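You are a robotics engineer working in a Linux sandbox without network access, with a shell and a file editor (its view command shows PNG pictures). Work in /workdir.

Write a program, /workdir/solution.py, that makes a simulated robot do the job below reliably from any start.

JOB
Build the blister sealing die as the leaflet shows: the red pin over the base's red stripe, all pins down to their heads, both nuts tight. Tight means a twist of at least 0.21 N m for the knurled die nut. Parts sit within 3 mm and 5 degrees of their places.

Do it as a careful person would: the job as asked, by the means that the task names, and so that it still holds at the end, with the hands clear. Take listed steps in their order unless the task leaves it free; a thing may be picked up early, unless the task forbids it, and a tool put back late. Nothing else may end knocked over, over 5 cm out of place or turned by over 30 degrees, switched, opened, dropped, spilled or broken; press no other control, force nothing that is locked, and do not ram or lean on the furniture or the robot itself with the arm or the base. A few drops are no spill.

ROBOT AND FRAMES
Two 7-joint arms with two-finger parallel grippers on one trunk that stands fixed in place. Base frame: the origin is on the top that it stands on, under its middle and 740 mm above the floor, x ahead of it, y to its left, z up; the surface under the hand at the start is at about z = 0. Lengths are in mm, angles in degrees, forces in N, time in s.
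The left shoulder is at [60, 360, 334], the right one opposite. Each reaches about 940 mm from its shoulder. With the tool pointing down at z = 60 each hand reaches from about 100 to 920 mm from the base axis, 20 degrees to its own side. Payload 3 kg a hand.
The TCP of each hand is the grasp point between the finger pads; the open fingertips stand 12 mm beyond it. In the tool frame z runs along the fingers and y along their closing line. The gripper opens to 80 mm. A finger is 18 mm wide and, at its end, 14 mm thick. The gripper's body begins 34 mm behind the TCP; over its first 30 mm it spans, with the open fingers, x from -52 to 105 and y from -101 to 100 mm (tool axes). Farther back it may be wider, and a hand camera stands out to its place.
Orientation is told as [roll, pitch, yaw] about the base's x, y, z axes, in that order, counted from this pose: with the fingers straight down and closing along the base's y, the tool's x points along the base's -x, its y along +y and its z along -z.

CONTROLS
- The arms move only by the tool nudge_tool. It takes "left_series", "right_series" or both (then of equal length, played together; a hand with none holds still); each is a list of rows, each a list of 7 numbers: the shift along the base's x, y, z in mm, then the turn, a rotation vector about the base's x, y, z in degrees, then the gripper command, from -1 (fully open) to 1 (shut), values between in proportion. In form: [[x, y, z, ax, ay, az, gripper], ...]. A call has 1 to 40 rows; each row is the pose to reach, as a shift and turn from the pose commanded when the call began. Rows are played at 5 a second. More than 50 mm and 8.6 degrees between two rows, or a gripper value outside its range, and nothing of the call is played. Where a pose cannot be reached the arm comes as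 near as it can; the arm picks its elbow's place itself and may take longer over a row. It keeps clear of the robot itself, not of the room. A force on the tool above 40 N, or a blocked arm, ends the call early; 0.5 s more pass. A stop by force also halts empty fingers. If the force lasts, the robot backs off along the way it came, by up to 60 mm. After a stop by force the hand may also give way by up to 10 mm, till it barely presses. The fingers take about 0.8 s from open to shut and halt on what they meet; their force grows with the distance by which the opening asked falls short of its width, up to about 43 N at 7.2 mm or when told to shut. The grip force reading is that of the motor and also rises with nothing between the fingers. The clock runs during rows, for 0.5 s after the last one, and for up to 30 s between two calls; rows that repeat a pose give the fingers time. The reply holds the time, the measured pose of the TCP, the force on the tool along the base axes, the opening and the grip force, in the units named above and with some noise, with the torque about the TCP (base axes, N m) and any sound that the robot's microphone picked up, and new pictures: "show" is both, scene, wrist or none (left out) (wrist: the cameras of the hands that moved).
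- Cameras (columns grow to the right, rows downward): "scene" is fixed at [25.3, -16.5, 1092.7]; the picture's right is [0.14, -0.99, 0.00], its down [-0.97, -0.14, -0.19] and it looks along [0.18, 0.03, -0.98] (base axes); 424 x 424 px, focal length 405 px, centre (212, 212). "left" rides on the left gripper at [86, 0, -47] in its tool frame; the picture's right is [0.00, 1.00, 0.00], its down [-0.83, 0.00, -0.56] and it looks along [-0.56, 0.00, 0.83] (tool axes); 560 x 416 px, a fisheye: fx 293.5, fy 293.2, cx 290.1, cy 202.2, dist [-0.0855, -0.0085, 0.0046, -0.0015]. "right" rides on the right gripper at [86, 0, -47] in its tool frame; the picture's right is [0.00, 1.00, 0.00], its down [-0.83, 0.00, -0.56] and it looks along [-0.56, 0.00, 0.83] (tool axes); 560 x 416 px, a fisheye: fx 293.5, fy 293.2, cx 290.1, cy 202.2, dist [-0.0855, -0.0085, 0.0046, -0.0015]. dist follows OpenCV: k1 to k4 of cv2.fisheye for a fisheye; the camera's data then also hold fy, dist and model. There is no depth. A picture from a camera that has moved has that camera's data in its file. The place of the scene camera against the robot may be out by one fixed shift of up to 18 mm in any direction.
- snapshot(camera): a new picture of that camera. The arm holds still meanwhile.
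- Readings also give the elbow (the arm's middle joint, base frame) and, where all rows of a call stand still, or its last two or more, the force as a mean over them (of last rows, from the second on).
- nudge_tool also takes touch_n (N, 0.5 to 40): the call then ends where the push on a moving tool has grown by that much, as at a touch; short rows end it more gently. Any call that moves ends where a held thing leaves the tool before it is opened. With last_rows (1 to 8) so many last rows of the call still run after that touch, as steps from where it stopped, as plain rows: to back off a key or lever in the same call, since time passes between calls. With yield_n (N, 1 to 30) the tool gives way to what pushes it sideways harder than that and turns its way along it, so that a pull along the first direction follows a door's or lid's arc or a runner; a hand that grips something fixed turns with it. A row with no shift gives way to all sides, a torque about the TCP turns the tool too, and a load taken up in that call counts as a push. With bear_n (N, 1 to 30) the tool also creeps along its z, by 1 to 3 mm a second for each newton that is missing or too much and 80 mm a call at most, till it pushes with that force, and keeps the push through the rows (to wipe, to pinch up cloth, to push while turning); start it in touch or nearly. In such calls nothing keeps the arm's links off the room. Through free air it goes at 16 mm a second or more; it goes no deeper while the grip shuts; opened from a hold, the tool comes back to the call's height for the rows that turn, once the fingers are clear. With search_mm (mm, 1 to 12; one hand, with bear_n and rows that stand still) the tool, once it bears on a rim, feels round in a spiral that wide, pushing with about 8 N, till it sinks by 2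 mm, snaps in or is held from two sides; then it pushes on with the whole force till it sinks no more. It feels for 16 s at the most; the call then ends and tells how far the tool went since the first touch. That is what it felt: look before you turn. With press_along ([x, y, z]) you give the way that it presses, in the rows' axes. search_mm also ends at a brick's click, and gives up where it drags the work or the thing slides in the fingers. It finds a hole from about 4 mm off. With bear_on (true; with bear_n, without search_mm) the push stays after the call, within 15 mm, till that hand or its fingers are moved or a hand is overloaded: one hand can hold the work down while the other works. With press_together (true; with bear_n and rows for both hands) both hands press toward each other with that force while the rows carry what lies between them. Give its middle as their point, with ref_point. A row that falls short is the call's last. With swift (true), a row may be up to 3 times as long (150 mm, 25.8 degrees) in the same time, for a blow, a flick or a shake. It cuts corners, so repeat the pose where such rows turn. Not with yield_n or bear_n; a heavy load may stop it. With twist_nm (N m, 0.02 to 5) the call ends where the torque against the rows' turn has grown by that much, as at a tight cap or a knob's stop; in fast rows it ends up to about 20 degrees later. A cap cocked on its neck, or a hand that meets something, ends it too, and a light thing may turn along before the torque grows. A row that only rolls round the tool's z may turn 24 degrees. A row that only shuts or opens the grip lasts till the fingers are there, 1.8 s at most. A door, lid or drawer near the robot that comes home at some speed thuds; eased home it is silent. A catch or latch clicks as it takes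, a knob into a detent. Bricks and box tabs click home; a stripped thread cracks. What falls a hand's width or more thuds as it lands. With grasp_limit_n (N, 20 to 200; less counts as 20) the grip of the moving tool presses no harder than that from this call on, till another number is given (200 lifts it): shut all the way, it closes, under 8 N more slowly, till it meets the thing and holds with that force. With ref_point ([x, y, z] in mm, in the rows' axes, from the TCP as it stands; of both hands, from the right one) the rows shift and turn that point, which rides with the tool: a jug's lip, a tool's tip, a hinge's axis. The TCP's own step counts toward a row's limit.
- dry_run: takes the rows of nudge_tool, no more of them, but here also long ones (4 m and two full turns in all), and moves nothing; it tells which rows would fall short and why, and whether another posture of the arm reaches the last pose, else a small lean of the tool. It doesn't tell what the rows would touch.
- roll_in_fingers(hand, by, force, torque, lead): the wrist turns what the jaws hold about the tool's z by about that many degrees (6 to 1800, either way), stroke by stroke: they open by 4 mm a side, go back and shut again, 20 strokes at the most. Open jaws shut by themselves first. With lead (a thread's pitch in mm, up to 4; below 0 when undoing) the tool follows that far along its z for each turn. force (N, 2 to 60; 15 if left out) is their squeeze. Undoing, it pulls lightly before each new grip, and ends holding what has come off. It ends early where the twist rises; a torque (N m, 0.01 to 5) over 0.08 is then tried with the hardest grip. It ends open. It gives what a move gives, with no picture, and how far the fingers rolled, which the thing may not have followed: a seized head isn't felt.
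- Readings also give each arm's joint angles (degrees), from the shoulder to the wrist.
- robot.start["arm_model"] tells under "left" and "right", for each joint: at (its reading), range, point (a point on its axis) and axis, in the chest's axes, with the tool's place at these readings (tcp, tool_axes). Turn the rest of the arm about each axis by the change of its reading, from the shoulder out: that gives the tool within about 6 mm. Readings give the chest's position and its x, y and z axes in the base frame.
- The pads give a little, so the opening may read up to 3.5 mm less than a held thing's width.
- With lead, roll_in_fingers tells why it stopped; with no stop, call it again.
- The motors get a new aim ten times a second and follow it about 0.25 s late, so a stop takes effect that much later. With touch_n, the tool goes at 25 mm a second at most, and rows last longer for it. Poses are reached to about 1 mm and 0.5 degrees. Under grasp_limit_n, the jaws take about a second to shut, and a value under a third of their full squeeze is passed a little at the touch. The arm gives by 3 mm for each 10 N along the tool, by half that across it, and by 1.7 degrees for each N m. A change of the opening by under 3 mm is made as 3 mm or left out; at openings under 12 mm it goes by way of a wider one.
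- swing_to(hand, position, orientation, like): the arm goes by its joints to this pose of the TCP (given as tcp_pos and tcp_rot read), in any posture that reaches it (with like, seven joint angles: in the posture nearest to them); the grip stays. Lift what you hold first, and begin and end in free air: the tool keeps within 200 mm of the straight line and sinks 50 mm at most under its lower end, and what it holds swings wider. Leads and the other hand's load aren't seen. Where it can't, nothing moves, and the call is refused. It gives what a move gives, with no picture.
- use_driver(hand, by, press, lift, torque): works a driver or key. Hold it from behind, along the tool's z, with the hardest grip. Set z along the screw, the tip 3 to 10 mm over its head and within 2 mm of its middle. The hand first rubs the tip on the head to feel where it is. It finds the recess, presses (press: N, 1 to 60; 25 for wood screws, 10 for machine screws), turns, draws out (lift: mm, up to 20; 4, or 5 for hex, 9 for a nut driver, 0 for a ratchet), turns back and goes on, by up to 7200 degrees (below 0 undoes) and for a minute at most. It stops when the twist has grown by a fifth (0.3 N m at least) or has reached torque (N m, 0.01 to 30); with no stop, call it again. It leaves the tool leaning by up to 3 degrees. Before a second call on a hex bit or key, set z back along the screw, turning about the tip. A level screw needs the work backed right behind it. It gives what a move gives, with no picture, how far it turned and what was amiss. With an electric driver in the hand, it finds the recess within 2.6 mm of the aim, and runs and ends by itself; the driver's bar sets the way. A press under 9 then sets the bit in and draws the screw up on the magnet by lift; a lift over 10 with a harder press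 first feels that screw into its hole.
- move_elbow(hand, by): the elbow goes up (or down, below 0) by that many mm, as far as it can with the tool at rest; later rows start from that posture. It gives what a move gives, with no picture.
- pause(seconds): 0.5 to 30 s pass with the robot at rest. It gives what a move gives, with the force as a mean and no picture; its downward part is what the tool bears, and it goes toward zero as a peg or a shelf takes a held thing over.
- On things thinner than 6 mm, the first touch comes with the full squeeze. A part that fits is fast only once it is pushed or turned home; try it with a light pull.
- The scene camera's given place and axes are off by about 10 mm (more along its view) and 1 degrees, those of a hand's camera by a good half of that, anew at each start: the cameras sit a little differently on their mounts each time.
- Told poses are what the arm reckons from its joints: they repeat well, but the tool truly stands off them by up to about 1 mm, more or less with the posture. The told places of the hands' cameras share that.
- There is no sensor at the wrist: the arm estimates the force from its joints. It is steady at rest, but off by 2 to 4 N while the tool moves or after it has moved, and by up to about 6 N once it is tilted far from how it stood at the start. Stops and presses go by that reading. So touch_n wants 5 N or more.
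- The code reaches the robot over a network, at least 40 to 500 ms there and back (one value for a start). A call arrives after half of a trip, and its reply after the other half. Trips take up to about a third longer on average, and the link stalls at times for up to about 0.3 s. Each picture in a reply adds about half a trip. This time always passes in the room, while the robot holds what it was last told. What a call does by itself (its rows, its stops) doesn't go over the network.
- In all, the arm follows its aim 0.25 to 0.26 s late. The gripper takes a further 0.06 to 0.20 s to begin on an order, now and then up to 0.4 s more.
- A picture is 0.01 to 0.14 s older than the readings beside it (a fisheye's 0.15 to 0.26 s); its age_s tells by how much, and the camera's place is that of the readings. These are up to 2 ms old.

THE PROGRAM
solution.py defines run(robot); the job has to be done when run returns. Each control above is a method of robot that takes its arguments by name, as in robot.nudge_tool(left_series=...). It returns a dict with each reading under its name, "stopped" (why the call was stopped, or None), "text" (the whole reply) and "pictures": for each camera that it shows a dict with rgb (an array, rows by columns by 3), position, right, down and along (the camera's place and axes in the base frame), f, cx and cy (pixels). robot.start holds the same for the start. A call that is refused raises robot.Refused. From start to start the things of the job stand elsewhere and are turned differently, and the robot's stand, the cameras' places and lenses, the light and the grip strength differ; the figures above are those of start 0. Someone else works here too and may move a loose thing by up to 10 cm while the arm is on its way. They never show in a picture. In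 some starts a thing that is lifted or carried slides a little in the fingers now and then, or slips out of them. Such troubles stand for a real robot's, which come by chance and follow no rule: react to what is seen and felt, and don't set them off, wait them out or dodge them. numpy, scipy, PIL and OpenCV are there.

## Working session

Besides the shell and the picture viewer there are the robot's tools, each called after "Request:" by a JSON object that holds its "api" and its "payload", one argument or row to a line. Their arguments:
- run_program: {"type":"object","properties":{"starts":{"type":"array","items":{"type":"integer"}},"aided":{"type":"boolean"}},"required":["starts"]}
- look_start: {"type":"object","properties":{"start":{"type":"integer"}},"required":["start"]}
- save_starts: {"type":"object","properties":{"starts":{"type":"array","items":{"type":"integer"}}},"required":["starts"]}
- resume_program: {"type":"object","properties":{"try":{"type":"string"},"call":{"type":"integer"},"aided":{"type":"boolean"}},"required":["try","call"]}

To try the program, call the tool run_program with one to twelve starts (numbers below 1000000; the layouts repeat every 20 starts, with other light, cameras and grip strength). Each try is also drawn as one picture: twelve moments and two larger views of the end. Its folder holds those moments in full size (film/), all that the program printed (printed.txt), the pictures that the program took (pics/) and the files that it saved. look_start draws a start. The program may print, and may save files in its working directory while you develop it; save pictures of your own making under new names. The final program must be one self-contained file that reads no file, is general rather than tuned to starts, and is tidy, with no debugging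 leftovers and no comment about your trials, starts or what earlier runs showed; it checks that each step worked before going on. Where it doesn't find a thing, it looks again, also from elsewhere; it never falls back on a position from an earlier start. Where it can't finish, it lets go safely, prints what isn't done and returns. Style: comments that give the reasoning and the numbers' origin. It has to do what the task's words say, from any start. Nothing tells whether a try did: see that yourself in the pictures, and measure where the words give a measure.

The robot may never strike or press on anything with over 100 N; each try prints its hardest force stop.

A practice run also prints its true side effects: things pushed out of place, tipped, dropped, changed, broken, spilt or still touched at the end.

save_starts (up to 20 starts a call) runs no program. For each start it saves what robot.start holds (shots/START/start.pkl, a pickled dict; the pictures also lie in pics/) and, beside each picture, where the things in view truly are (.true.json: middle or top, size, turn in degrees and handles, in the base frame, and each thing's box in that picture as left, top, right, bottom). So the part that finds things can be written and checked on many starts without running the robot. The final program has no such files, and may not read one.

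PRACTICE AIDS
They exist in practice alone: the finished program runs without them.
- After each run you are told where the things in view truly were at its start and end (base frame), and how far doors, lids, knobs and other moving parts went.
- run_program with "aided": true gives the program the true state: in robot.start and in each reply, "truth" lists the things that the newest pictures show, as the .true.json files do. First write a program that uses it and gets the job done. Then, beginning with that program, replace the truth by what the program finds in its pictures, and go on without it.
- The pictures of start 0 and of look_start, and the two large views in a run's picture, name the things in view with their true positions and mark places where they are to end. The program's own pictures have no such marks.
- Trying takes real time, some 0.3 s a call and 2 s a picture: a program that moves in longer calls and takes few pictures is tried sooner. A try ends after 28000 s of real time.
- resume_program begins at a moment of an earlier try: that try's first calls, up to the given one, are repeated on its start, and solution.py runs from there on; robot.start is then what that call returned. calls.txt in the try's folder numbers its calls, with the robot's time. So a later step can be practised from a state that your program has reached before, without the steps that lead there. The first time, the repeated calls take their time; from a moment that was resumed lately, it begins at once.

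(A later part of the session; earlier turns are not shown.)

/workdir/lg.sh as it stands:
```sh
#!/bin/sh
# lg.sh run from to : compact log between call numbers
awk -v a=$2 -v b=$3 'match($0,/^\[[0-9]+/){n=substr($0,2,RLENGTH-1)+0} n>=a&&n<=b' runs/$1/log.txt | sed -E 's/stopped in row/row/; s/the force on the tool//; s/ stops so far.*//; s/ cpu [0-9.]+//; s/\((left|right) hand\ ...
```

Request:
{"api": "run_program", "payload": {
  "starts": [2,3,6,8,9,10,11,13,16,17],
  "aided": true
}}

```text
start 2: the program ran to its end; ended at 1633 s after 902 calls; force stops 1, the hardest at 40 N; side effects: none; picture: runs/026_start2/film.png
truly, at the start (base frame, mm): brown cavity plate middle [230.0, 305.0, 21.0], turned -90.0 degrees; orange sealing gasket middle [230.0, -365.0, 19.0], turned -90.0 degrees; brass guide pin middle [402.0, 192.0, 18.0], turned -163.0 degrees; brass guide pin middle [413.0, 264.0, 6.0], turned -85.0 degrees; brass guide pin middle [351.0, -56.0, 18.0], turned 68.0 degrees; die spacer middle [368.0, -159.0, 18.0], turned -93.0 degrees; die spacer middle [365.0, -209.0, 18.0], turned -93.0 degrees; knurled die nut middle [363.0, -259.0, 12.0], turned -93.0 degrees; knurled die nut middle [360.0, -314.0, 12.0], turned -93.0 degrees; leaflet middle [534.0, -47.0, 133.0], turned -92.0 degrees; die parts tray middle [364.0, -239.0, 6.0], turned -93.0 degrees
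truly, at the end (base frame, mm): brown cavity plate middle [250.0, -30.0, 45.0], turned -90.0 degrees; orange sealing gasket middle [249.0, -30.0, 53.0], turned -90.0 degrees; brass guide pin middle [205.0, -30.0, 55.0], turned 92.0 degrees; brass guide pin middle [294.0, 10.0, 55.0], turned 165.0 degrees; brass guide pin middle [293.0, -70.0, 55.0], turned -153.0 degrees; red stop pin middle [249.0, -102.0, 55.0], turned 113.0 degrees; die spacer middle [249.0, -148.0, 26.0], turned -78.0 degrees; knurled die nut middle [250.0, -148.0, 70.0], turned -134.0 degrees; knurled die nut middle [250.0, 88.0, 70.0], turned -120.0 degrees
[192] the left arm was held up: out of reach
[295] the brass pin slipped out of the fingers
[377] the brass pin slipped out of the fingers
[524] the brass pin slipped out of the fingers
[603] the brass pin slipped out of the fingers
[902] The die is built and both nuts are tight.

start 3: the program ran to its end; ended at 3821 s after 2215 calls; force stops 0; side effects: none; picture: runs/026_start3/film.png
truly, at the start (base frame, mm): brown cavity plate middle [280.0, 355.0, 21.0], turned -90.0 degrees; orange sealing gasket middle [280.0, -315.0, 19.0], turned -90.0 degrees; brass guide pin middle [351.0, 166.0, 18.0], turned 141.0 degrees; brass guide pin middle [559.0, 323.0, 18.0], turned 179.0 degrees; red stop pin middle [381.0, 351.0, 18.0], turned -156.0 degrees; die spacer middle [410.0, -181.0, 18.0], turned -83.0 degrees; die spacer middle [416.0, -231.0, 18.0], turned -83.0 degrees; knurled die nut middle [422.0, -281.0, 12.0], turned -83.0 degrees; knurled die nut middle [428.0, -335.0, 12.0], turned -83.0 degrees; leaflet middle [600.0, -27.0, 133.0], turned -89.0 degrees; die parts tray middle [419.0, -261.0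, 6.0], turned -83.0 degrees
truly, at the end (base frame, mm): brown cavity plate middle [300.0, 20.0, 45.0], turned -90.0 degrees; orange sealing gasket middle [301.0, 21.0, 53.0], turned -90.0 degrees; brass guide pin middle [256.0, 21.0, 55.0], turned -51.0 degrees; brass guide pin middle [344.0, -20.0, 55.0], turned -12.0 degrees; brass guide pin middle [345.0, 60.0, 55.0], turned -138.0 degrees; red stop pin middle [300.0, -51.0, 55.0], turned 100.0 degrees; die spacer middle [300.0, -98.0, 26.0], turned -83.0 degrees; knurled die nut middle [300.0, -98.0, 70.0], turned -122.0 degrees; knurled die nut middle [300.0, 138.0, 70.0], turned -52.0 degrees
[190] the gasket slipped out of the fingers
[273] the gasket slipped out of the fingers
[385] the brass pin slipped out of the fingers
[474] the brass pin slipped out of the fingers
[686] no way was found to take a brass pin
[767] no way was found to take a brass pin
[851] no way was found to take a brass pin
[913] no way was found to take a brass pin
[1081] the die is taken apart as far as it can be
[1268] no way was found to take a brass pin
[1335] the brass pin is not where it was seen
[1389] no way was found to take a brass pin
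[1446] no way was found to take a brass pin
[1607] the die is taken apart as far as it can be
[1753] the brass pin slipped out of the fingers
[1821] the brass pin is not where it was seen
[2215] The die is built and both nuts are tight.

start 6: the program ran to its end; ended at 5275 s after 3376 calls; force stops 0; side effects: none; picture: runs/026_start6/film.png
truly, at the start (base frame, mm): brown cavity plate middle [280.0, 255.0, 21.0], turned -90.0 degrees; orange sealing gasket middle [280.0, -415.0, 19.0], turned -90.0 degrees; brass guide pin middle [400.0, -50.0, 18.0], turned -110.0 degrees; brass guide pin middle [560.0, 143.0, 18.0], turned -119.0 degrees; red stop pin middle [363.0, 64.0, 18.0], turned 89.0 degrees; die spacer middle [430.0, -165.0, 18.0], turned -87.0 degrees; die spacer middle [432.0, -215.0, 18.0], turned -87.0 degrees; knurled die nut middle [434.0, -265.0, 12.0], turned -87.0 degrees; knurled die nut middle [437.0, -320.0, 12.0], turned -87.0 degrees; leaflet middle [611.0, -104.0, 133.0], turned -92.0 degrees; die parts tray middle [434.0, -245.0, 6.0], turned -87.0 degrees
truly, at the end (base frame, mm): brown cavity plate middle [300.0, -79.0, 45.0], turned -90.0 degrees; orange sealing gasket middle [300.0, -79.0, 53.0], turned -90.0 degrees; brass guide pin middle [343.0, -39.0, 55.0], turned -172.0 degrees; brass guide pin middle [344.0, -119.0, 55.0], turned -121.0 degrees; brass guide pin middle [306.0, -39.0, 18.0], turned 144.0 degrees; red stop pin middle [363.0, 64.0, 18.0], turned 89.0 degrees; die spacer middle [300.0, -198.0, 26.0], turned -73.0 degrees; knurled die nut middle [434.0, -265.0, 12.0], turned -87.0 degrees; knurled die nut middle [437.0, -320.0, 12.0], turned -87.0 degrees
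[89] the spacer slipped out of the fingers
[168] the spacer slipped out of the fingers
[285] the cavity plate slipped out of the fingers
[362] the gasket slipped out of the fingers
[444] the gasket slipped out of the fingers
[613] the brass pin slipped out of the fingers
[673] no way was found to take a brass pin
[734] no way was found to take a brass pin
[795] no way was found to take a brass pin
[953] the cavity plate slipped out of the fingers
[1043] the die is taken apart as far as it can be
[1186] the brass pin is not where it was seen
[1256] the brass pin is not where it was seen
[1333] the brass pin is not where it was seen
[1453] no way was found to take a brass pin
[1512] no way was found to take a brass pin
[1571] no way was found to take a brass pin
[1630] no way was found to take a brass pin
[1762] the gasket slipped out of the fingers
[1841] the die is taken apart as far as it can be
[2028] no way was found to take a brass pin
[2085] no way was found to take a brass pin
[2148] no way was found to take a brass pin
[2211] no way was found to take a brass pin
[2386] the die is taken apart as far as it can be
[2573] no way was found to take a brass pin
[2631] no way was found to take a brass pin
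[2694] no way was found to take a brass pin
[2757] no way was found to take a brass pin
[2929] the die is taken apart as far as it can be
[2999] the brass pin is not where it was seen
[3133] the brass pin is not where it was seen
[3244] no way was found to take a brass pin
[3308] no way was found to take a brass pin
[3373] no way was found to take a brass pin
[3376] Not done: a brass pin is not fitted; a red pin is not fitted; a nut is not fitted; a nut is not fitted

start 8: the program ran to its end; ended at 1317 s after 836 calls; force stops 0; side effects: none; picture: runs/026_start8/film.png
truly, at the start (base frame, mm): brown cavity plate middle [230.0, 205.0, 21.0], turned -90.0 degrees; orange sealing gasket middle [230.0, -465.0, 19.0], turned -90.0 degrees; brass guide pin middle [424.0, 264.0, 18.0], turned 42.0 degrees; brass guide pin middle [499.0, 146.0, 18.0], turned 67.0 degrees; brass guide pin middle [422.0, 217.0, 18.0], turned -113.0 degrees; red stop pin middle [106.0, -177.0, 18.0], turned -4.0 degrees; die spacer middle [367.0, -272.0, 18.0], turned -83.0 degrees; die spacer middle [373.0, -322.0, 18.0], turned -83.0 degrees; knurled die nut middle [380.0, -372.0, 12.0], turned -83.0 degrees; knurled die nut middle [387.0, -426.0, 12.0], turned -83.0 degrees; leaflet middle [561.0, -150.0, 133.0], turned -89.0 degrees; die parts tray middle [377.0, -352.0, 6.0], turned -83.0 degrees
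truly, at the end (base frame, mm): brown cavity plate middle [249.0, -129.0, 45.0], turned -90.0 degrees; orange sealing gasket middle [249.0, -129.0, 53.0], turned -90.0 degrees; brass guide pin middle [206.0, -129.0, 55.0], turned 179.0 degrees; brass guide pin middle [293.0, -169.0, 55.0], turned 38.0 degrees; brass guide pin middle [294.0, -89.0, 55.0], turned -112.0 degrees; red stop pin middle [249.0, -201.0, 55.0], turned 11.0 degrees; die spacer middle [250.0, -248.0, 26.0], turned -97.0 degrees; knurled die nut middle [250.0, -12.0, 70.0], turned -91.0 degrees; knurled die nut middle [250.0, -248.0, 70.0], turned -75.0 degrees
[157] the cavity plate slipped out of the fingers
[324] the brass pin slipped out of the fingers
[433] the brass pin slipped out of the fingers
[539] the brass pin slipped out of the fingers
[836] The die is built and both nuts are tight.

start 9: the program ran to its end; ended at 1260 s after 808 calls; force stops 0; side effects: none; picture: runs/026_start9/film.png
truly, at the start (base frame, mm): brown cavity plate middle [280.0, 255.0, 21.0], turned -90.0 degrees; orange sealing gasket middle [280.0, -415.0, 19.0], turned -90.0 degrees; brass guide pin middle [342.0, 92.0, 18.0], turned -105.0 degrees; brass guide pin middle [460.0, -88.0, 18.0], turned -100.0 degrees; brass guide pin middle [372.0, 329.0, 18.0], turned 120.0 degrees; red stop pin middle [388.0, 27.0, 18.0], turned 7.0 degrees; die spacer middle [422.0, -187.0, 18.0], turned -95.0 degrees; die spacer middle [418.0, -237.0, 18.0], turned -95.0 degrees; knurled die nut middle [414.0, -286.0, 12.0], turned -95.0 degrees; knurled die nut middle [409.0, -341.0, 12.0], turned -95.0 degrees; leaflet middle [608.0, -107.0, 133.0], turned -91.0 degrees; die parts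 tray middle [415.0, -266.0, 6.0], turned -95.0 degrees
truly, at the end (base frame, mm): brown cavity plate middle [300.0, -80.0, 45.0], turned -90.0 degrees; orange sealing gasket middle [300.0, -80.0, 53.0], turned -90.0 degrees; brass guide pin middle [344.0, -40.0, 55.0], turned -113.0 degrees; brass guide pin middle [344.0, -120.0, 55.0], turned -176.0 degrees; brass guide pin middle [256.0, -80.0, 55.0], turned 46.0 degrees; red stop pin middle [300.0, -152.0, 55.0], turned 66.0 degrees; die spacer middle [300.0, -198.0, 26.0], turned -95.0 degrees; knurled die nut middle [300.0, -198.0, 70.0], turned 121.0 degrees; knurled die nut middle [300.0, 38.0, 70.0], turned -89.0 degrees
[123] the spacer slipped out of the fingers
[201] the spacer slipped out of the fingers
[283] the spacer slipped out of the fingers
[362] the spacer slipped out of the fingers
[808] The die is built and both nuts are tight.

start 10: the program ran to its end; ended at 1515 s after 964 calls; force stops 0; side effects: none; picture: runs/026_start10/film.png
truly, at the start (base frame, mm): brown cavity plate middle [230.0, 205.0, 21.0], turned -90.0 degrees; orange sealing gasket middle [230.0, -465.0, 19.0], turned -90.0 degrees; brass guide pin middle [423.0, -36.0, 18.0], turned -83.0 degrees; brass guide pin middle [356.0, -141.0, 18.0], turned 26.0 degrees; die spacer middle [380.0, -315.0, 18.0], turned -100.0 degrees; die spacer middle [371.0, -364.0, 18.0], turned -100.0 degrees; knurled die nut middle [362.0, -413.0, 12.0], turned -100.0 degrees; knurled die nut middle [352.0, -468.0, 12.0], turned -100.0 degrees; leaflet middle [544.0, -133.0, 133.0], turned -90.0 degrees; die parts tray middle [365.0, -394.0, 6.0], turned -100.0 degrees
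truly, at the end (base frame, mm): brown cavity plate middle [249.0, -130.0, 45.0], turned -90.0 degrees; orange sealing gasket middle [250.0, -130.0, 53.0], turned -90.0 degrees; brass guide pin middle [293.0, -170.0, 55.0], turned 160.0 degrees; brass guide pin middle [205.0, -130.0, 55.0], turned -3.0 degrees; brass guide pin middle [294.0, -90.0, 55.0], turned -56.0 degrees; red stop pin middle [249.0, -202.0, 55.0], turned 143.0 degrees; die spacer middle [250.0, -247.0, 26.0], turned -119.0 degrees; knurled die nut middle [250.0, -12.0, 70.0], turned -30.0 degrees; knurled die nut middle [250.0, -248.0, 70.0], turned -160.0 degrees; die parts tray middle [365.0, -394.0, 6.0], turned -100.0 degrees
[92] the spacer slipped out of the fingers
[203] the spacer slipped out of the fingers
[282] the spacer slipped out of the fingers
[394] the spacer slipped out of the fingers
[543] the gasket was not gripped
[611] the left arm was held up: out of reach
[964] The die is built and both nuts are tight.

start 11: the program ran to its end; ended at 1052 s after 730 calls; force stops 0; side effects: none; picture: runs/026_start11/film.png
truly, at the start (base frame, mm): brown cavity plate middle [280.0, 205.0, 21.0], turned -90.0 degrees; orange sealing gasket middle [280.0, -465.0, 19.0], turned -90.0 degrees; brass guide pin middle [582.0, 127.0, 18.0], turned 82.0 degrees; brass guide pin middle [237.0, 44.0, 18.0], turned -5.0 degrees; red stop pin middle [408.0, -177.0, 18.0], turned 126.0 degrees; die spacer middle [394.0, -320.0, 18.0], turned -86.0 degrees; die spacer middle [397.0, -370.0, 18.0], turned -86.0 degrees; knurled die nut middle [400.0, -420.0, 12.0], turned -86.0 degrees; knurled die nut middle [404.0, -475.0, 12.0], turned -86.0 degrees; leaflet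 middle [598.0, -133.0, 133.0], turned -88.0 degrees; die parts tray middle [399.0, -400.0, 6.0], turned -86.0 degrees
truly, at the end (base frame, mm): brown cavity plate middle [300.0, -129.0, 45.0], turned -90.0 degrees; orange sealing gasket middle [299.0, -129.0, 53.0], turned -90.0 degrees; brass guide pin middle [343.0, -170.0, 55.0], turned 38.0 degrees; brass guide pin middle [256.0, -129.0, 55.0], turned -16.0 degrees; brass guide pin middle [344.0, -89.0, 55.0], turned -12.0 degrees; red stop pin middle [299.0, -201.0, 55.0], turned 65.0 degrees; die spacer middle [300.0, -248.0, 26.0], turned -117.0 degrees; knurled die nut middle [300.0, -12.0, 70.0], turned -29.0 degrees; knurled die nut middle [300.0, -248.0, 70.0], turned 134.0 degrees; die parts tray middle [399.0, -400.0, 6.0], turned -86.0 degrees
[190] the gasket slipped out of the fingers
[299] the brass pin slipped out of the fingers
[381] the brass pin slipped out of the fingers
[488] the brass pin slipped out of the fingers
[730] The die is built and both nuts are tight.

start 13: the program ran to its end; ended at 1304 s after 839 calls; force stops 1, the hardest at 42 N; side effects: none; picture: runs/026_start13/film.png
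truly, at the start (base frame, mm): brown cavity plate middle [230.0, 205.0, 21.0], turned -90.0 degrees; orange sealing gasket middle [230.0, -465.0, 19.0], turned -90.0 degrees; brass guide pin middle [161.0, -44.0, 18.0], turned 82.0 degrees; brass guide pin middle [409.0, 89.0, 18.0], turned -36.0 degrees; brass guide pin middle [392.0, -206.0, 18.0], turned 141.0 degrees; red stop pin middle [314.0, 73.0, 18.0], turned -118.0 degrees; die spacer middle [363.0, -336.0, 18.0], turned -94.0 degrees; die spacer middle [359.0, -385.0, 18.0], turned -94.0 degrees; knurled die nut middle [355.0, -435.0, 12.0], turned -94.0 degrees; knurled die nut middle [351.0, -490.0, 12.0], turned -94.0 degrees; leaflet middle [530.0, -152.0, 133.0], turned -87.0 degrees; die parts tray middle [357.0, -415.0, 6.0], turned -94.0 degrees
truly, at the end (base frame, mm): brown cavity plate middle [249.0, -130.0, 45.0], turned -90.0 degrees; orange sealing gasket middle [249.0, -131.0, 53.0], turned -90.0 degrees; brass guide pin middle [205.0, -131.0, 55.0], turned 140.0 degrees; brass guide pin middle [293.0, -171.0, 55.0], turned -93.0 degrees; brass guide pin middle [293.0, -91.0, 55.0], turned 51.0 degrees; red stop pin middle [249.0, -202.0, 55.0], turned -88.0 degrees; die spacer middle [250.0, -248.0, 26.0], turned -155.0 degrees; knurled die nut middle [250.0, -12.0, 70.0], turned -89.0 degrees; knurled die nut middle [250.0, -248.0, 70.0], turned 85.0 degrees; die parts tray middle [357.0, -415.0, 6.0], turned -94.0 degrees
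[162] the cavity plate slipped out of the fingers
[238] the left arm was held up: stopped in row 3 (left hand): the force on the tool passed its limit at 42 N (the re
[316] the cavity plate slipped out of the fingers
[427] the gasket slipped out of the fingers
[509] the gasket slipped out of the fingers
[839] The die is built and both nuts are tight.

start 16: the program ran to its end; ended at 1168 s after 779 calls; force stops 0; side effects: none; picture: runs/026_start16/film.png
truly, at the start (base frame, mm): brown cavity plate middle [280.0, 305.0, 21.0], turned -90.0 degrees; orange sealing gasket middle [280.0, -365.0, 19.0], turned -90.0 degrees; brass guide pin middle [240.0, 114.0, 18.0], turned -122.0 degrees; brass guide pin middle [393.0, -3.0, 18.0], turned -154.0 degrees; brass guide pin middle [449.0, 172.0, 18.0], turned 114.0 degrees; red stop pin middle [378.0, 361.0, 18.0], turned 19.0 degrees; die spacer middle [431.0, -206.0, 18.0], turned -100.0 degrees; die spacer middle [422.0, -255.0, 18.0], turned -100.0 degrees; knurled die nut middle [414.0, -305.0, 12.0], turned -100.0 degrees; knurled die nut middle [405.0, -359.0, 12.0], turned -100.0 degrees; leaflet middle [599.0, -30.0, 133.0], turned -90.0 degrees; die parts tray middle [417.0, -285.0, 6.0], turned -100.0 degrees
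truly, at the end (base frame, mm): brown cavity plate middle [299.0, -29.0, 45.0], turned -90.0 degrees; orange sealing gasket middle [299.0, -29.0, 53.0], turned -90.0 degrees; brass guide pin middle [256.0, -29.0, 55.0], turned 151.0 degrees; brass guide pin middle [343.0, -69.0, 55.0], turned -111.0 degrees; brass guide pin middle [343.0, 11.0, 55.0], turned 25.0 degrees; red stop pin middle [299.0, -101.0, 55.0], turned -47.0 degrees; die spacer middle [300.0, -148.0, 26.0], turned -100.0 degrees; knurled die nut middle [300.0, -148.0, 70.0], turned -150.0 degrees; knurled die nut middle [300.0, 88.0, 70.0], turned -89.0 degrees
[198] the gasket slipped out of the fingers
[431] the nut slipped out of the fingers
[504] the nut is not where it was seen
[626] the nut slipped out of the fingers
[779] The die is built and both nuts are tight.

start 17: the program ran to its end; ended at 1776 s after 966 calls; force stops 0; side effects: none; picture: runs/026_start17/film.png
truly, at the start (base frame, mm): brown cavity plate middle [280.0, 355.0, 21.0], turned -90.0 degrees; orange sealing gasket middle [280.0, -315.0, 19.0], turned -90.0 degrees; brass guide pin middle [235.0, 94.0, 18.0], turned 14.0 degrees; brass guide pin middle [404.0, -44.0, 18.0], turned 151.0 degrees; brass guide pin middle [363.0, 232.0, 18.0], turned -98.0 degrees; die spacer middle [410.0, -160.0, 18.0], turned -79.0 degrees; die spacer middle [419.0, -210.0, 18.0], turned -79.0 degrees; knurled die nut middle [429.0, -259.0, 12.0], turned -79.0 degrees; knurled die nut middle [439.0, -313.0, 12.0], turned -79.0 degrees; leaflet middle [606.0, 4.0, 133.0], turned -89.0 degrees; die parts tray middle [425.0, -239.0, 6.0], turned -79.0 degrees
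truly, at the end (base frame, mm): brown cavity plate middle [300.0, 21.0, 45.0], turned -90.0 degrees; orange sealing gasket middle [300.0, 20.0, 53.0], turned -90.0 degrees; brass guide pin middle [344.0, -20.0, 55.0], turned 78.0 degrees; brass guide pin middle [344.0, 60.0, 55.0], turned 121.0 degrees; brass guide pin middle [256.0, 21.0, 55.0], turned -28.0 degrees; red stop pin middle [300.0, -52.0, 55.0], turned -119.0 degrees; die spacer middle [300.0, -98.0, 26.0], turned -78.0 degrees; knurled die nut middle [300.0, -98.0, 70.0], turned -150.0 degrees; knurled die nut middle [300.0, 138.0, 70.0], turned -90.0 degrees
[157] the cavity plate slipped out of the fingers
[317] the gasket slipped out of the fingers
[425] the brass pin is not where it was seen
[636] the brass pin slipped out of the fingers
[803] the red pin slipped out of the fingers
[966] The die is built and both nuts are tight.
```

```bash
cd /workdir; ./lg.sh 026_start6 600 2030 230 | grep "PRINT\|PLAN\|find_turned brass\|FORCED\|^ brass\|fit_turned" | cut -c1-230 | head -120
```

```text
[604] within_reach PLAN brass pin at [559. 142.8 0.9] tilt 0.0 yaw 0.0 -> left cost 0.9+0.6 grasp [559. 142.8 34.4] rpy [0. -30. -75.] place [254.7 -78.7 71.2] rpy [0. -30. -120.3] short 0.0 
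[612] FORCED DROP brass pin
[613] PRINT the brass pin slipped out of the fingers
[673] find_turned brass pin 0.56@[305 -39 19]/90 0.33@[352 -135 23]/24 0.30@[258 -335 18]/109 0.28@[319 335 15]/51 0.28@[248 338 10]/117 0.25@[322 -324 18]/0
 brass pin [294. -53.5 19. ] tilt 90.0 az 53 yaw -36.7
[673] PRINT no way was found to take a brass pin
[734] find_turned brass pin 0.46@[305 -39 19]/90 0.28@[352 -122 18]/0 0.28@[250 -335 17]/111 0.27@[363 65 17]/0 0.25@[352 -26 22]/41 0.25@[249 -491 6]/90
 brass pin [234.5 -327.6 23.2] tilt 110.7 az -25 yaw 94.8
[734] PRINT no way was found to take a brass pin
[795] find_turned brass pin 0.59@[305 -39 19]/90 0.33@[246 338 12]/123 0.30@[258 -334 9]/90 0.28@[313 334 19]/128 0.27@[353 -44 30]/0 0.25@[301 -334 13]/128
 brass pin [294. -53.3 18.7] tilt 90.0 az 54 yaw -36.3
[795] PRINT no way was found to take a brass pin
[856] find_turned brass pin 0.50@[306 -39 18]/90 0.28@[312 340 6]/90 0.27@[353 -125 35]/25 0.27@[312 -335 16]/122 0.27@[353 -23 17]/32 0.25@[249 -334 19]/113
 brass pin [330.2 340.6 6.4] tilt 90.0 az -180 yaw 29.4
[857] within_reach PLAN brass pin at [343.7 -119.5 37. ] tilt 0.9 yaw -90.2 -> left cost 0.0+0.0 grasp [343.4 -119.3 70.5] rpy [0. 0. -105.] place [436. -46. 33.5] rpy [-0. 0.3 -119.8] short 0.0 REST
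[865] within_reach PLAN brass pin at [342.4 -118.6 38.4] tilt 0.6 yaw -90.3 -> left cost -0.6+0.0 grasp [342.6 -118.8 71.9] rpy [0. 0. -105.] place [436. -46. 33.5] rpy [-0. -0.4 -119.7] short 0.0 REST
[883] within_reach PLAN brass pin at [343.7 -39.3 37.3] tilt 0.9 yaw -90.2 -> left cost 0.0+0.0 grasp [343.5 -39.6 70.8] rpy [0. 0. -105.] place [451.9 24.1 33.5] rpy [0. -0.8 -44.8] short 0.0 REST
[890] within_reach PLAN brass pin at [342.9 -38.4 38.5] tilt 0.3 yaw -90.3 -> left cost -0.6+0.0 grasp [343. -38.6 72. ] rpy [0. 0. -105.] place [452. 24. 33.5] rpy [-0. -0.3 -44.7] short 0.0 REST
[908] within_reach PLAN gasket at [298.7 -78.9 55.7] tilt 0.0 yaw -90.3 -> left cost 1.6+0.9 grasp [336.3 -64.2 64.5] rpy [0. -5. -90.3] place [316.5 -399.2 29.9] rpy [0. -4.9 -90.1] short 0.0 REST
[915] within_reach PLAN gasket at [298.2 -78.5 55.8] tilt 0.1 yaw -90.4 -> left cost 0.7+0.8 grasp [335.7 -78.8 65.1] rpy [0.1 -10. -90.4] place [316.5 -414.2 30.2] rpy [0. -9.9 -90.1] short 0.0 REST
[938] within_reach PLAN cavity plate at [299.6 -79.8 50.4] tilt 0.1 yaw -90.5 -> right cost 0.3+0.0 grasp [337.1 -80.1 50.9] rpy [0.1 0. 89.5] place [316.5 255.4 26.9] rpy [-0.6 0.2 89.8] short 0.0 REST
[946] within_reach PLAN cavity plate at [298.4 -79. 50.6] tilt 0.2 yaw -90.2 -> right cost -0.6+0.0 grasp [335.9 -79.1 51.2] rpy [-0. 0. 89.8] place [316.5 255.4 26.9] rpy [-0.6 0.4 89.8] short 0.0 REST
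[952] FORCED DROP cavity plate
[953] PRINT the cavity plate slipped out of the fingers
[1014] find_turned brass pin 0.87@[437 -46 18]/0 0.76@[453 23 18]/0 0.52@[305 -39 19]/90 0.28@[316 335 15]/55 0.28@[243 336 15]/53 0.26@[278 -470 13]/102
 brass pin [328.7 343.4 5.1] tilt 55.5 az -147 yaw -17.1
 brass pin [436.8 -46.4 0.3] tilt 0.0 yaw 0.0
 brass pin [452.6 23.2 0.4] tilt 0.0 yaw 0.0
[1018] within_reach PLAN cavity plate at [299. -79.4 50.4] tilt 0.1 yaw -90.2 -> right cost 0.3+0.0 grasp [336.5 -79.5 50.9] rpy [0.1 0. 89.8] place [316.5 255.4 26.9] rpy [-0.6 0.2 89.8] short 0.0 REST
[1026] within_reach PLAN cavity plate at [298.8 -79.4 50.6] tilt 0.2 yaw -90.2 -> right cost -0.6+0.0 grasp [336.3 -79.5 51.1] rpy [0. 0. 89.8] place [316.5 255.4 26.9] rpy [-0.6 0.3 89.8] short 0.0 REST
[1043] PRINT the die is taken apart as far as it can be
[1105] find_turned brass pin 0.78@[437 -47 18]/0 0.67@[453 23 18]/0 0.50@[306 -39 18]/90 0.27@[278 -469 10]/90 0.24@[279 -359 22]/92
 brass pin [328.7 343.4 5.1] tilt 55.5 az -147 yaw -17.1
 brass pin [437. -46.5 0.1] tilt 0.0 yaw 0.0
 brass pin [452.6 22.7 0.1] tilt 0.0 yaw 0.0
[1109] within_reach PLAN cavity plate at [279.4 256.1 27.4] tilt 0.6 yaw -90.0 -> right cost 0.3+0.0 grasp [316.9 256.1 28.3] rpy [-0.6 0. 90. ] place [336.8 -79. 50.8] rpy [0. -0.1 89.8] short 0.0 
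[1119] within_reach PLAN cavity plate at [279.1 256.3 26.8] tilt 0.1 yaw -90.1 -> right cost -0.6+0.0 grasp [316.6 256.3 27.3] rpy [0.1 0. 89.9] place [336.8 -79. 50.8] rpy [-0. 0.1 89.8] short 0.0 
[1144] within_reach PLAN gasket at [278.4 -414.2 21.3] tilt 0.3 yaw -89.7 -> left cost 1.0+0.1 grasp [315.9 -414. 27.1] rpy [-0.3 -15. -89.6] place [336.2 -79.1 61.7] rpy [-0. -15.1 -90.3] short 0.0 
[1154] within_reach PLAN gasket at [278.4 -414.5 22. ] tilt 0.1 yaw -90.0 -> left cost 0.1+0.1 grasp [315.9 -414.6 28.1] rpy [0. -15. -90.] place [336.2 -79.2 61.7] rpy [0. -15. -90.3] short 0.0 
[1178] within_reach PLAN brass pin at [328.7 343.4 5.1] tilt 55.5 az -147 yaw -17.1 -> right cost 1.1+1.5 grasp [310.7 331.4 31. ] rpy [0. -10. 33.5] place [335.3 -35.1 69.8] rpy [0. 45.5 154.4] short 1.1 
[1186] PRINT the brass pin is not where it was seen
[1247] find_turned brass pin 0.70@[452 23 19]/0 0.69@[437 -46 18]/0 0.48@[306 -39 19]/90 0.28@[362 63 17]/0 0.27@[256 -334 13]/111 0.25@[310 -334 12]/117
 brass pin [361.7 63.4 -0.5] tilt 0.0 yaw 0.0
 brass pin [436.8 -46.5 0.4] tilt 0.0 yaw 0.0
 brass pin [452.3 22.8 0.6] tilt 0.0 yaw 0.0
[1248] within_reach PLAN brass pin at [361.7 63.4 -0.5] tilt 0.0 yaw 0.0 -> left cost 1.6+0.1 grasp [362.7 67.3 33. ] rpy [0. -10. -105.] place [343.5 -115.3 71.2] rpy [0. -10. -105.3] short 0.0 
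[1256] PRINT the brass pin is not where it was seen
[1322] find_turned brass pin 0.80@[437 -47 18]/0 0.74@[453 24 18]/0 0.47@[306 -39 18]/90 0.26@[261 -335 17]/93 0.24@[267 -487 9]/90 0.23@[316 -334 11]/127
 brass pin [249.5 -489.7 9. ] tilt 90.0 az 8 yaw -81.6
 brass pin [436.9 -46.6 0.3] tilt 0.0 yaw 0.0
 brass pin [452.7 23.5 -0.3] tilt 0.0 yaw 0.0
[1326] within_reach PLAN brass pin at [249.5 -489.7 9. ] tilt 90.0 az 8 yaw -81.6 -> right cost 5.1+0.6 grasp [267.3 -487.1 19.9] rpy [-0. 30. -81.6] place [532. 217.8 16.2] rpy [0. 7.5 90. ] short 0.0 REST
[1333] PRINT the brass pin is not where it was seen
[1396] find_turned brass pin 0.78@[437 -46 18]/0 0.70@[452 23 19]/0 0.48@[306 -39 20]/98 0.26@[250 -488 11]/122 0.25@[322 -324 18]/0 0.24@[251 -335 16]/102
 brass pin [260.9 336. 21.1] tilt 127.8 az 177 yaw 160.2
 brass pin [437.1 -46.2 0.2] tilt 0.0 yaw 0.0
 brass pin [452.3 23.2 0.9] tilt 0.0 yaw 0.0
[1397] within_reach PLAN brass pin at [437.1 -46.2 0.2] tilt 0.0 yaw 0.0 -> left cost 0.0+0.0 grasp [437.1 -46.2 33.7] rpy [0. 0. -120.] place [342.5 -119.2 71.2] rpy [0. 0. -105.3] short 0.0 
[1405] within_reach PLAN brass pin at [436.2 -45.6 1.1] tilt 0.0 yaw 0.0 -> left cost -0.6+0.0 grasp [436.2 -45.6 34.6] rpy [0. 0. -120.] place [342.5 -119.2 71.2] rpy [0. 0. -105.3] short 0.0 
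[1426] within_reach PLAN brass pin at [452.3 23.2 0.9] tilt 0.0 yaw 0.0 -> left cost 0.0+0.0 grasp [452.3 23.2 34.4] rpy [0. 0. -45.] place [343. -39.2 71.2] rpy [0. 0. -105.3] short 0.0 
[1433] within_reach PLAN brass pin at [451.8 24. 0.9] tilt 0.0 yaw 0.0 -> left cost -0.6+0.0 grasp [451.8 24. 34.4] rpy [0. 0. -45.] place [343. -39.2 71.2] rpy [0. 0. -105.3] short 0.0 
[1453] PRINT no way was found to take a brass pin
[1512] find_turned brass pin 0.44@[305 -39 19]/90 0.33@[362 64 18]/0 0.30@[353 -127 36]/30 0.28@[282 -335 15]/105 0.28@[353 -21 14]/27 0.27@[259 -334 20]/126
 brass pin [299. -334. 19.9] tilt 105.2 az -177 yaw -176.2
[1512] PRINT no way was found to take a brass pin
[1571] find_turned brass pin 0.46@[305 -39 20]/98 0.33@[357 -130 19]/23 0.30@[362 64 17]/0 0.27@[254 -335 17]/122 0.25@[250 333 17]/101 0.24@[310 335 19]/112
 brass pin [299. -334. 19.9] tilt 105.2 az -177 yaw -176.2
[1571] PRINT no way was found to take a brass pin
[1630] find_turned brass pin 0.47@[306 -39 18]/90 0.31@[353 -127 33]/22 0.26@[316 334 19]/117 0.26@[256 -334 18]/112 0.24@[313 153 11]/72 0.24@[264 -493 5]/90
 brass pin [299. -334. 19.9] tilt 105.2 az -177 yaw -176.2
[1630] PRINT no way was found to take a brass pin
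[1689] find_turned brass pin 0.49@[305 -39 18]/90 0.31@[353 -127 33]/25 0.30@[348 -33 30]/0 0.25@[256 -335 20]/121 0.25@[249 335 17]/114 0.25@[304 334 18]/110
 brass pin [299. -334. 19.9] tilt 105.2 az -177 yaw -176.2
[1690] within_reach PLAN brass pin at [343. -120.1 36.9] tilt 0.6 yaw -90.2 -> left cost 0.0+0.0 grasp [342.7 -120. 70.4] rpy [0. 0. -105.] place [438. -0. 33.5] rpy [-0. 0. -119.8] short 0.0 REST
[1698] within_reach PLAN brass pin at [342.4 -119.5 38.1] tilt 0.3 yaw -90.3 -> left cost -0.6+0.0 grasp [342.5 -119.6 71.6] rpy [0. 0. -105.] place [438. 0. 33.5] rpy [0. -0.1 -119.7] short 0.0 REST
[1716] within_reach PLAN brass pin at [342.9 -39.4 37.4] tilt 1.3 yaw -90.2 -> left cost 0.0+0.0 grasp [342.5 -39.9 70.9] rpy [0. 0. -90.] place [420. -65.9 33.5] rpy [-0. -1.1 -89.8] short 0.0 REST
[1723] within_reach PLAN brass pin at [341.8 -39.3 38.2] tilt 0.7 yaw -90.3 -> left cost -0.6+0.0 grasp [342.1 -39.4 71.7] rpy [0. 0. -90.] place [420. -66. 33.5] rpy [-0. -0.2 -89.7] short 0.0 REST
[1741] within_reach PLAN gasket at [298.7 -78.9 55.7] tilt 0.0 yaw -90.3 -> left cost 1.6+0.9 grasp [336.3 -64.2 64.4] rpy [0. -5. -90.3] place [316.5 -399.2 29.8] rpy [0. -4.9 -90.1] short 0.0 REST
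[1749] within_reach PLAN gasket at [298.1 -78.8 56.1] tilt 0.1 yaw -90.4 -> left cost 0.5+0.8 grasp [335.6 -79. 65. ] rpy [0.1 -10. -90.4] place [316.5 -414.2 29.8] rpy [0. -9.8 -90.1] short 0.0 REST
[1762] PRINT the gasket slipped out of the fingers
[1816] find_turned brass pin 0.79@[438 -2 19]/0 0.78@[421 -67 17]/0 0.52@[305 -39 18]/90 0.32@[256 339 11]/115 0.30@[328 -516 18]/0 0.28@[265 -469 10]/90
 brass pin [299. -334. 19.9] tilt 105.2 az -177 yaw -176.2
 brass pin [420.5 -66.9 -0.7] tilt 0.0 yaw 0.0
 brass pin [437.7 -1.5 1.1] tilt 0.0 yaw 0.0
[1817] within_reach PLAN cavity plate at [299.3 -78.9 50.3] tilt 0.0 yaw -90.2 -> right cost 0.0+0.0 grasp [336.8 -79. 50.8] rpy [0. 0. 89.8] place [316.5 255.4 26.9] rpy [-0.6 0.2 89.8] short 0.0 REST
[1824] within_reach PLAN cavity plate at [298.5 -79.4 50.6] tilt 0.2 yaw -90.2 -> right cost -0.6+0.0 grasp [336. -79.5 51.1] rpy [0. 0. 89.8] place [316.5 255.4 26.9] rpy [-0.6 0.4 89.8] short 0.0 REST
[1841] PRINT the die is taken apart as far as it can be
[1903] find_turned brass pin 0.77@[421 -67 18]/0 0.76@[439 -1 17]/0 0.50@[306 -39 18]/90 0.29@[328 -522 18]/180 0.25@[265 -470 10]/90 0.23@[279 312 24]/95
 brass pin [299. -334. 19.9] tilt 105.2 az -177 yaw -176.2
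 brass pin [420.9 -66.9 -0. ] tilt 0.0 yaw 0.0
 brass pin [439.3 -0.9 -0.6] tilt 0.0 yaw 0.0
[1907] within_reach PLAN cavity plate at [279.1 256.7 27.6] tilt 0.6 yaw -90.2 -> right cost 0.3+0.0 grasp [316.6 256.5 28.5] rpy [-0.6 0. 89.8] place [336.8 -79.1 50.8] rpy [0. -0.3 89.8] short 0.0 
[1917] within_reach PLAN cavity plate at [279.3 256.5 26.8] tilt 0.2 yaw -90.1 -> right cost -0.6+0.0 grasp [316.8 256.4 27.2] rpy [0.1 0. 89.9] place [336.8 -79. 50.8] rpy [-0. 0.1 89.8] short 0.0 
[1941] within_reach PLAN gasket at [266.4 -414. 21.8] tilt 0.2 yaw -90.4 -> left cost 1.0+0.1 grasp [303.9 -414.3 27.7] rpy [-0.2 -15. -90.4] place [336.2 -79.1 61.7] rpy [0. -15.2 -90.3] short 0.0 
[1951] within_reach PLAN gasket at [266.4 -414.3 21.8] tilt 0.1 yaw -90.6 -> left cost 0.1+0.1 grasp [303.9 -414.7 27.8] rpy [-0. -15. -90.6] place [336.2 -79.2 61.7] rpy [0. -14.9 -90.3] short 0.0 
[1972] within_reach PLAN brass pin at [420.9 -66.9 -0. ] tilt 0.0 yaw 0.0 -> left cost 0.0+0.0 grasp [420.9 -66.9 33.5] rpy [0. 0. -90.] place [342.5 -119.2 71.2] rpy [0. 0. -105.3] short 0.0 
[1980] within_reach PLAN brass pin at [420.3 -66. 1.2] tilt 0.0 yaw 0.0 -> left cost -0.6+0.0 grasp [420.3 -66. 34.7] rpy [0. 0. -90.] place [342.5 -119.2 71.2] rpy [0. 0. -105.3] short 0.0 
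[2001] within_reach PLAN brass pin at [439.3 -0.9 -0.6] tilt 0.0 yaw 0.0 -> left cost 0.0+0.0 grasp [439.3 -0.9 32.9] rpy [0. 0. -60.] place [343. -39.2 71.2] rpy [0. 0. -105.3] short 0.0 
[2008] within_reach PLAN brass pin at [437.7 -0.4 1.1] tilt 0.0 yaw 0.0 -> left cost -0.6+0.0 grasp [437.7 -0.4 34.6] rpy [0. 0. -60.] place [343. -39.2 71.2] rpy [0. 0. -105.3] short 0.0 
[2028] PRINT no way was found to take a brass pin
```

```bash
cd /workdir && ./lg.sh 026_start3 470 1900 230 | grep "PRINT\|PLAN\|find_turned brass\|FORCED\|fit_turned" | cut -c1-220 | head -100
```

```text
[473] FORCED DROP brass pin
[474] PRINT the brass pin slipped out of the fingers
[534] find_turned brass pin 0.78@[196 170 18]/0 0.66@[560 322 19]/0 0.48@[395 30 6]/90 0.27@[247 -230 4]/90 0.25@[251 437 9]/90 0.23@[311 435 13]/107
[535] within_reach PLAN brass pin at [413.1 27.5 6.2] tilt 90.0 az 172 yaw 82.5 -> right cost 1.2+2.1 grasp [387.1 31. 16.3] rpy [0. 20. -7.5] place [137.1 -56.8 16. ] rpy [8. 19.8 47.7] short 3.0 REST
[543] within_reach PLAN brass pin at [413.1 27.4 5.3] tilt 90.0 az 172 yaw 81.9 -> right cost 1.0+1.8 grasp [391.1 30.5 15.1] rpy [0. 10. -8.1] place [139.9 -53.9 15.7] rpy [7.6 9.9 46.3] short 1.4 REST
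[587] within_reach PLAN brass pin at [195.6 170.4 0.2] tilt 0.0 yaw 0.0 -> right cost 0.3+0.0 grasp [195.6 170.4 33.7] rpy [0. 0. 120.] place [344.6 60.6 70.6] rpy [0. 0. 104.9] short 0.0 
[596] within_reach PLAN brass pin at [194.8 169.7 0.9] tilt 0.0 yaw 0.0 -> right cost -0.6+0.0 grasp [194.8 169.7 34.4] rpy [0. 0. 120.] place [344.6 60.6 70.6] rpy [0. 0. 104.9] short 0.0 
[639] within_reach PLAN brass pin at [559.8 322.3 1.4] tilt 0.0 yaw 0.0 -> left cost 0.0+0.0 grasp [559.8 322.3 34.9] rpy [0. 0. -45.] place [345. -19.2 71.1] rpy [0. 0. -105.2] short 0.0 
[646] within_reach PLAN brass pin at [559.3 324.4 0.5] tilt 0.0 yaw 0.0 -> left cost -0.6+0.0 grasp [559.3 324.4 34. ] rpy [0. 0. -45.] place [345. -19.2 71.1] rpy [0. 0. -105.2] short 0.0 
[686] PRINT no way was found to take a brass pin
[745] find_turned brass pin 0.57@[144 -52 7]/90 0.33@[314 430 17]/114 0.31@[250 437 9]/90 0.28@[357 -31 30]/25 0.28@[251 255 14]/89 0.28@[313 256 12]/111
[767] PRINT no way was found to take a brass pin
[829] find_turned brass pin 0.64@[144 -52 7]/90
[851] PRINT no way was found to take a brass pin
[913] find_turned brass pin 0.60@[144 -52 6]/90 0.31@[350 64 38]/6 0.28@[359 -30 24]/23 0.28@[313 435 13]/109 0.28@[248 438 10]/121 0.25@[325 -404 17]/0
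[913] PRINT no way was found to take a brass pin
[974] find_turned brass pin 0.66@[143 -52 6]/90
[975] within_reach PLAN brass pin at [345. -19.8 37.2] tilt 0.5 yaw -90.1 -> left cost 0.0+0.0 grasp [344.8 -19.7 70.6] rpy [0. 0. -105.] place [432. -68. 33.5] rpy [-0. -0.1 -134.9] short 0.0 REST
[983] within_reach PLAN brass pin at [345.6 -19.7 36.7] tilt 0.1 yaw -90.2 -> left cost -0.6+0.0 grasp [345.5 -19.7 70.2] rpy [0. 0. -105.] place [432. -68. 33.5] rpy [-0. -0.1 -134.8] short 0.0 REST
[1001] within_reach PLAN brass pin at [345.2 60.9 37.2] tilt 0.6 yaw -90.1 -> left cost 0.0+0.0 grasp [345. 60.7 70.7] rpy [0. 0. -90.] place [432. 102. 33.5] rpy [0. -0.5 -44.9] short 0.0 REST
[1008] within_reach PLAN brass pin at [345.7 60.6 36.6] tilt 0.5 yaw -90.2 -> left cost -0.6+0.0 grasp [345.7 60.4 70.1] rpy [0. 0. -90.] place [432. 102. 33.5] rpy [0. -0.5 -44.8] short 0.0 REST
[1026] within_reach PLAN gasket at [300.4 20.8 55.1] tilt 0.0 yaw -90.1 -> left cost 1.0+0.1 grasp [337.9 20.7 63.6] rpy [0. 0. -90.1] place [317.9 -314.9 29.5] rpy [-0. 0.1 -90.1] short 0.0 REST
[1033] within_reach PLAN gasket at [301.5 21. 55.6] tilt 0.3 yaw -90.0 -> left cost -0.1+0.1 grasp [339. 20.9 63.6] rpy [0.3 0. -90. ] place [317.8 -314.9 28.8] rpy [-0. 0.2 -90.1] short 0.0 REST
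[1056] within_reach PLAN cavity plate at [300.4 20.8 50.1] tilt 0.0 yaw -90.1 -> right cost 0.3+0.2 grasp [337.9 20.7 50.6] rpy [0. -5. 89.9] place [318.5 355.3 26.8] rpy [-0.4 -4.7 90. ] short 0.0 REST
[1064] within_reach PLAN cavity plate at [300.6 21.1 50.4] tilt 0.1 yaw -90.1 -> right cost -0.6+0.2 grasp [338.1 21. 50.9] rpy [0. -5. 89.9] place [318.5 355.3 26.8] rpy [-0.4 -4.6 90. ] short 0.0 REST
[1081] PRINT the die is taken apart as far as it can be
[1144] find_turned brass pin 0.81@[431 -69 18]/0 0.80@[432 101 18]/0 0.65@[143 -52 6]/90
[1148] within_reach PLAN cavity plate at [282.3 356.3 26.7] tilt 0.7 yaw -90.1 -> right cost 0.5+0.0 grasp [319.8 356.2 27.6] rpy [-0.6 -5. 90. ] place [337.9 20.6 50.6] rpy [-0. -5.2 89.9] short 0.0 
[1158] within_reach PLAN cavity plate at [281.9 356.2 26.6] tilt 0.1 yaw -90.2 -> right cost -0.4+0.0 grasp [319.4 356.1 27.1] rpy [-0. -5. 89.8] place [337.9 20.7 50.6] rpy [0. -4.9 89.9] short 0.0 
[1182] within_reach PLAN gasket at [278.9 -316.1 20.7] tilt 0.2 yaw -90.0 -> left cost 0.4+0.0 grasp [316.3 -316.1 26.9] rpy [0.2 0. -90. ] place [338.6 20.9 61.6] rpy [-0. -0.1 -90.2] short 0.0 
[1192] within_reach PLAN gasket at [280.2 -315.5 21.2] tilt 0.3 yaw -90.2 -> left cost -0.5+0.0 grasp [317.7 -315.6 27.4] rpy [0.3 0. -90.2] place [338.6 20.8 61.6] rpy [0. 0. -90.2] short 0.0 
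[1213] within_reach PLAN brass pin at [431.5 101.3 -0.1] tilt 0.0 yaw 0.0 -> left cost 0.0+0.0 grasp [431.5 101.3 33.4] rpy [0. 0. -45.] place [345. -19.2 71.1] rpy [0. 0. -105.2] short 0.0 
[1220] within_reach PLAN brass pin at [431.7 101.9 0.6] tilt 0.0 yaw 0.0 -> left cost -0.6+0.0 grasp [431.7 101.9 34.1] rpy [0. 0. -45.] place [345. -19.2 71.1] rpy [0. 0. -105.2] short 0.0 
[1241] within_reach PLAN brass pin at [431.2 -69.4 -0. ] tilt 0.0 yaw 0.0 -> left cost 0.0+0.0 grasp [431.2 -69.4 33.5] rpy [0. 0. -45.] place [345.3 60.8 71.1] rpy [0. 0. -90.2] short 0.0 
[1248] within_reach PLAN brass pin at [432.2 -68.5 0.5] tilt 0.0 yaw 0.0 -> left cost -0.6+0.0 grasp [432.2 -68.5 34. ] rpy [0. 0. -45.] place [345.3 60.8 71.1] rpy [0. 0. -90.2] short 0.0 
[1268] PRINT no way was found to take a brass pin
[1327] find_turned brass pin 0.52@[144 -51 6]/90 0.32@[352 -27 39]/17 0.26@[241 255 10]/38 0.25@[312 -225 18]/105 0.25@[250 435 12]/105 0.23@[301 435 13]/121
[1328] within_reach PLAN brass pin at [231. 260.3 -3.7] tilt 38.3 az -27 yaw 8.1 -> right cost 1.1+1.0 grasp [245.5 252.8 29.8] rpy [0. 0. 152.9] place [248.7 22.8 73.5] rpy [0. 38.3 165.9] short 0.0 
[1335] PRINT the brass pin is not where it was seen
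[1389] find_turned brass pin 0.57@[143 -52 6]/90 0.39@[352 -23 30]/0 0.34@[355 73 29]/18 0.30@[316 434 16]/128 0.26@[313 -230 5]/104 0.26@[252 433 14]/102
[1389] PRINT no way was found to take a brass pin
[1446] find_turned brass pin 0.51@[143 -52 6]/90 0.32@[344 32 14]/28 0.26@[311 435 11]/115 0.24@[312 -236 8]/90 0.24@[250 435 12]/125
[1446] PRINT no way was found to take a brass pin
[1500] find_turned brass pin 0.60@[143 -52 6]/90 0.39@[352 69 30]/0 0.36@[352 -23 30]/0 0.30@[312 431 17]/107 0.29@[313 256 12]/110 0.29@[251 432 15]/114
[1501] within_reach PLAN brass pin at [344.9 -19.1 36.9] tilt 0.6 yaw -90.1 -> left cost 0.0+0.0 grasp [344.6 -19.1 70.4] rpy [0. 0. -105.] place [432. -66. 33.5] rpy [-0. -0.3 -134.9] short 0.0 REST
[1509] within_reach PLAN brass pin at [345.2 -19.2 36.6] tilt 0.3 yaw -90.2 -> left cost -0.6+0.0 grasp [345.1 -19.2 70.1] rpy [0. 0. -105.] place [432. -66. 33.5] rpy [-0. -0.2 -134.8] short 0.0 REST
[1527] within_reach PLAN brass pin at [345.7 61.6 36.9] tilt 0.7 yaw -90.1 -> left cost 0.0+0.0 grasp [345.4 61.4 70.4] rpy [0. 0. -90.] place [431.9 104.1 33.5] rpy [-0. -0.6 -44.9] short 0.0 REST
[1534] within_reach PLAN brass pin at [345.9 61.3 36.8] tilt 0.5 yaw -90.2 -> left cost -0.6+0.0 grasp [346. 61. 70.3] rpy [0. 0. -90.] place [432. 104. 33.5] rpy [0. -0.5 -44.8] short 0.0 REST
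[1552] within_reach PLAN gasket at [301.1 21. 55.6] tilt 0.0 yaw -90.2 -> left cost 0.6+0.1 grasp [338.6 20.8 63.6] rpy [0. 0. -90.2] place [317.9 -314.9 28.9] rpy [-0. 0.1 -90.1] short 0.0 REST
[1559] within_reach PLAN gasket at [301.9 21.1 55.7] tilt 0.3 yaw -90.1 -> left cost -0.1+0.1 grasp [339.3 21.1 63.6] rpy [0.3 0. -90.1] place [317.8 -314.9 28.7] rpy [-0. 0.2 -90.1] short 0.0 REST
[1582] within_reach PLAN cavity plate at [300.4 20.8 50.1] tilt 0.0 yaw -90.1 -> right cost 0.3+0.2 grasp [337.9 20.7 50.6] rpy [0. -5. 89.9] place [318.5 355.3 26.8] rpy [-0.4 -4.7 90. ] short 0.0 REST
[1590] within_reach PLAN cavity plate at [300.9 21.1 50.4] tilt 0.1 yaw -90.1 -> right cost -0.6+0.2 grasp [338.4 21.1 50.8] rpy [0. -5. 89.9] place [318.5 355.3 26.8] rpy [-0.4 -4.6 90. ] short 0.0 REST
[1607] PRINT the die is taken apart as far as it can be
[1669] find_turned brass pin 0.81@[432 -67 18]/0 0.80@[432 103 18]/0 0.61@[143 -51 6]/90
[1673] within_reach PLAN cavity plate at [282.9 356.5 27. ] tilt 0.2 yaw -90.3 -> right cost 0.5+0.0 grasp [320.4 356.3 27.5] rpy [-0. -5. 89.7] place [337.9 20.6 50.6] rpy [0. -5.2 89.9] short 0.0 
[1683] within_reach PLAN cavity plate at [282.3 356.3 26.4] tilt 0.2 yaw -90.2 -> right cost -0.4+0.0 grasp [319.8 356.1 26.9] rpy [0. -5. 89.7] place [337.9 20.7 50.6] rpy [-0. -4.8 89.9] short 0.0 
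[1707] within_reach PLAN gasket at [280. -315.8 21.7] tilt 0.2 yaw -90.0 -> left cost 0.4+0.0 grasp [317.5 -315.8 27.7] rpy [-0.1 0. -90. ] place [338.6 20.9 61.6] rpy [0. -0.2 -90.2] short 0.0 
[1717] within_reach PLAN gasket at [281. -315.4 21.2] tilt 0.2 yaw -90.1 -> left cost -0.5+0.0 grasp [318.5 -315.5 27.3] rpy [0.2 0. -90.1] place [338.6 20.8 61.6] rpy [-0. 0. -90.2] short 0.0 
[1738] within_reach PLAN brass pin at [432.3 103.4 -0.3] tilt 0.0 yaw 0.0 -> left cost 0.0+0.0 grasp [432.3 103.4 33.2] rpy [0. 0. -45.] place [345. -19.2 71.1] rpy [0. 0. -105.2] short 0.0 
[1745] within_reach PLAN brass pin at [432.4 103.5 0.3] tilt 0.0 yaw 0.0 -> left cost -0.6+0.0 grasp [432.4 103.5 33.8] rpy [0. 0. -45.] place [345. -19.2 71.1] rpy [0. 0. -105.2] short 0.0 
[1753] PRINT the brass pin slipped out of the fingers
[1813] find_turned brass pin 0.79@[433 -67 18]/0 0.56@[498 14 7]/90 0.56@[142 -51 6]/90 0.28@[313 434 13]/100 0.27@[250 435 10]/90 0.26@[325 -404 17]/0
[1814] within_reach PLAN brass pin at [330.6 255.4 17.1] tilt 97.8 az -175 yaw 177.5 -> right cost 3.2+0.7 grasp [313.4 247. 20.4] rpy [-7.9 9.9 93.3] place [147. -55. 11.6] rpy [0. 9. 135.] short 2.2 REST
[1821] PRINT the brass pin is not where it was seen
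[1883] find_turned brass pin 0.86@[432 -67 18]/0 0.67@[496 14 6]/90 0.61@[143 -51 6]/90
```

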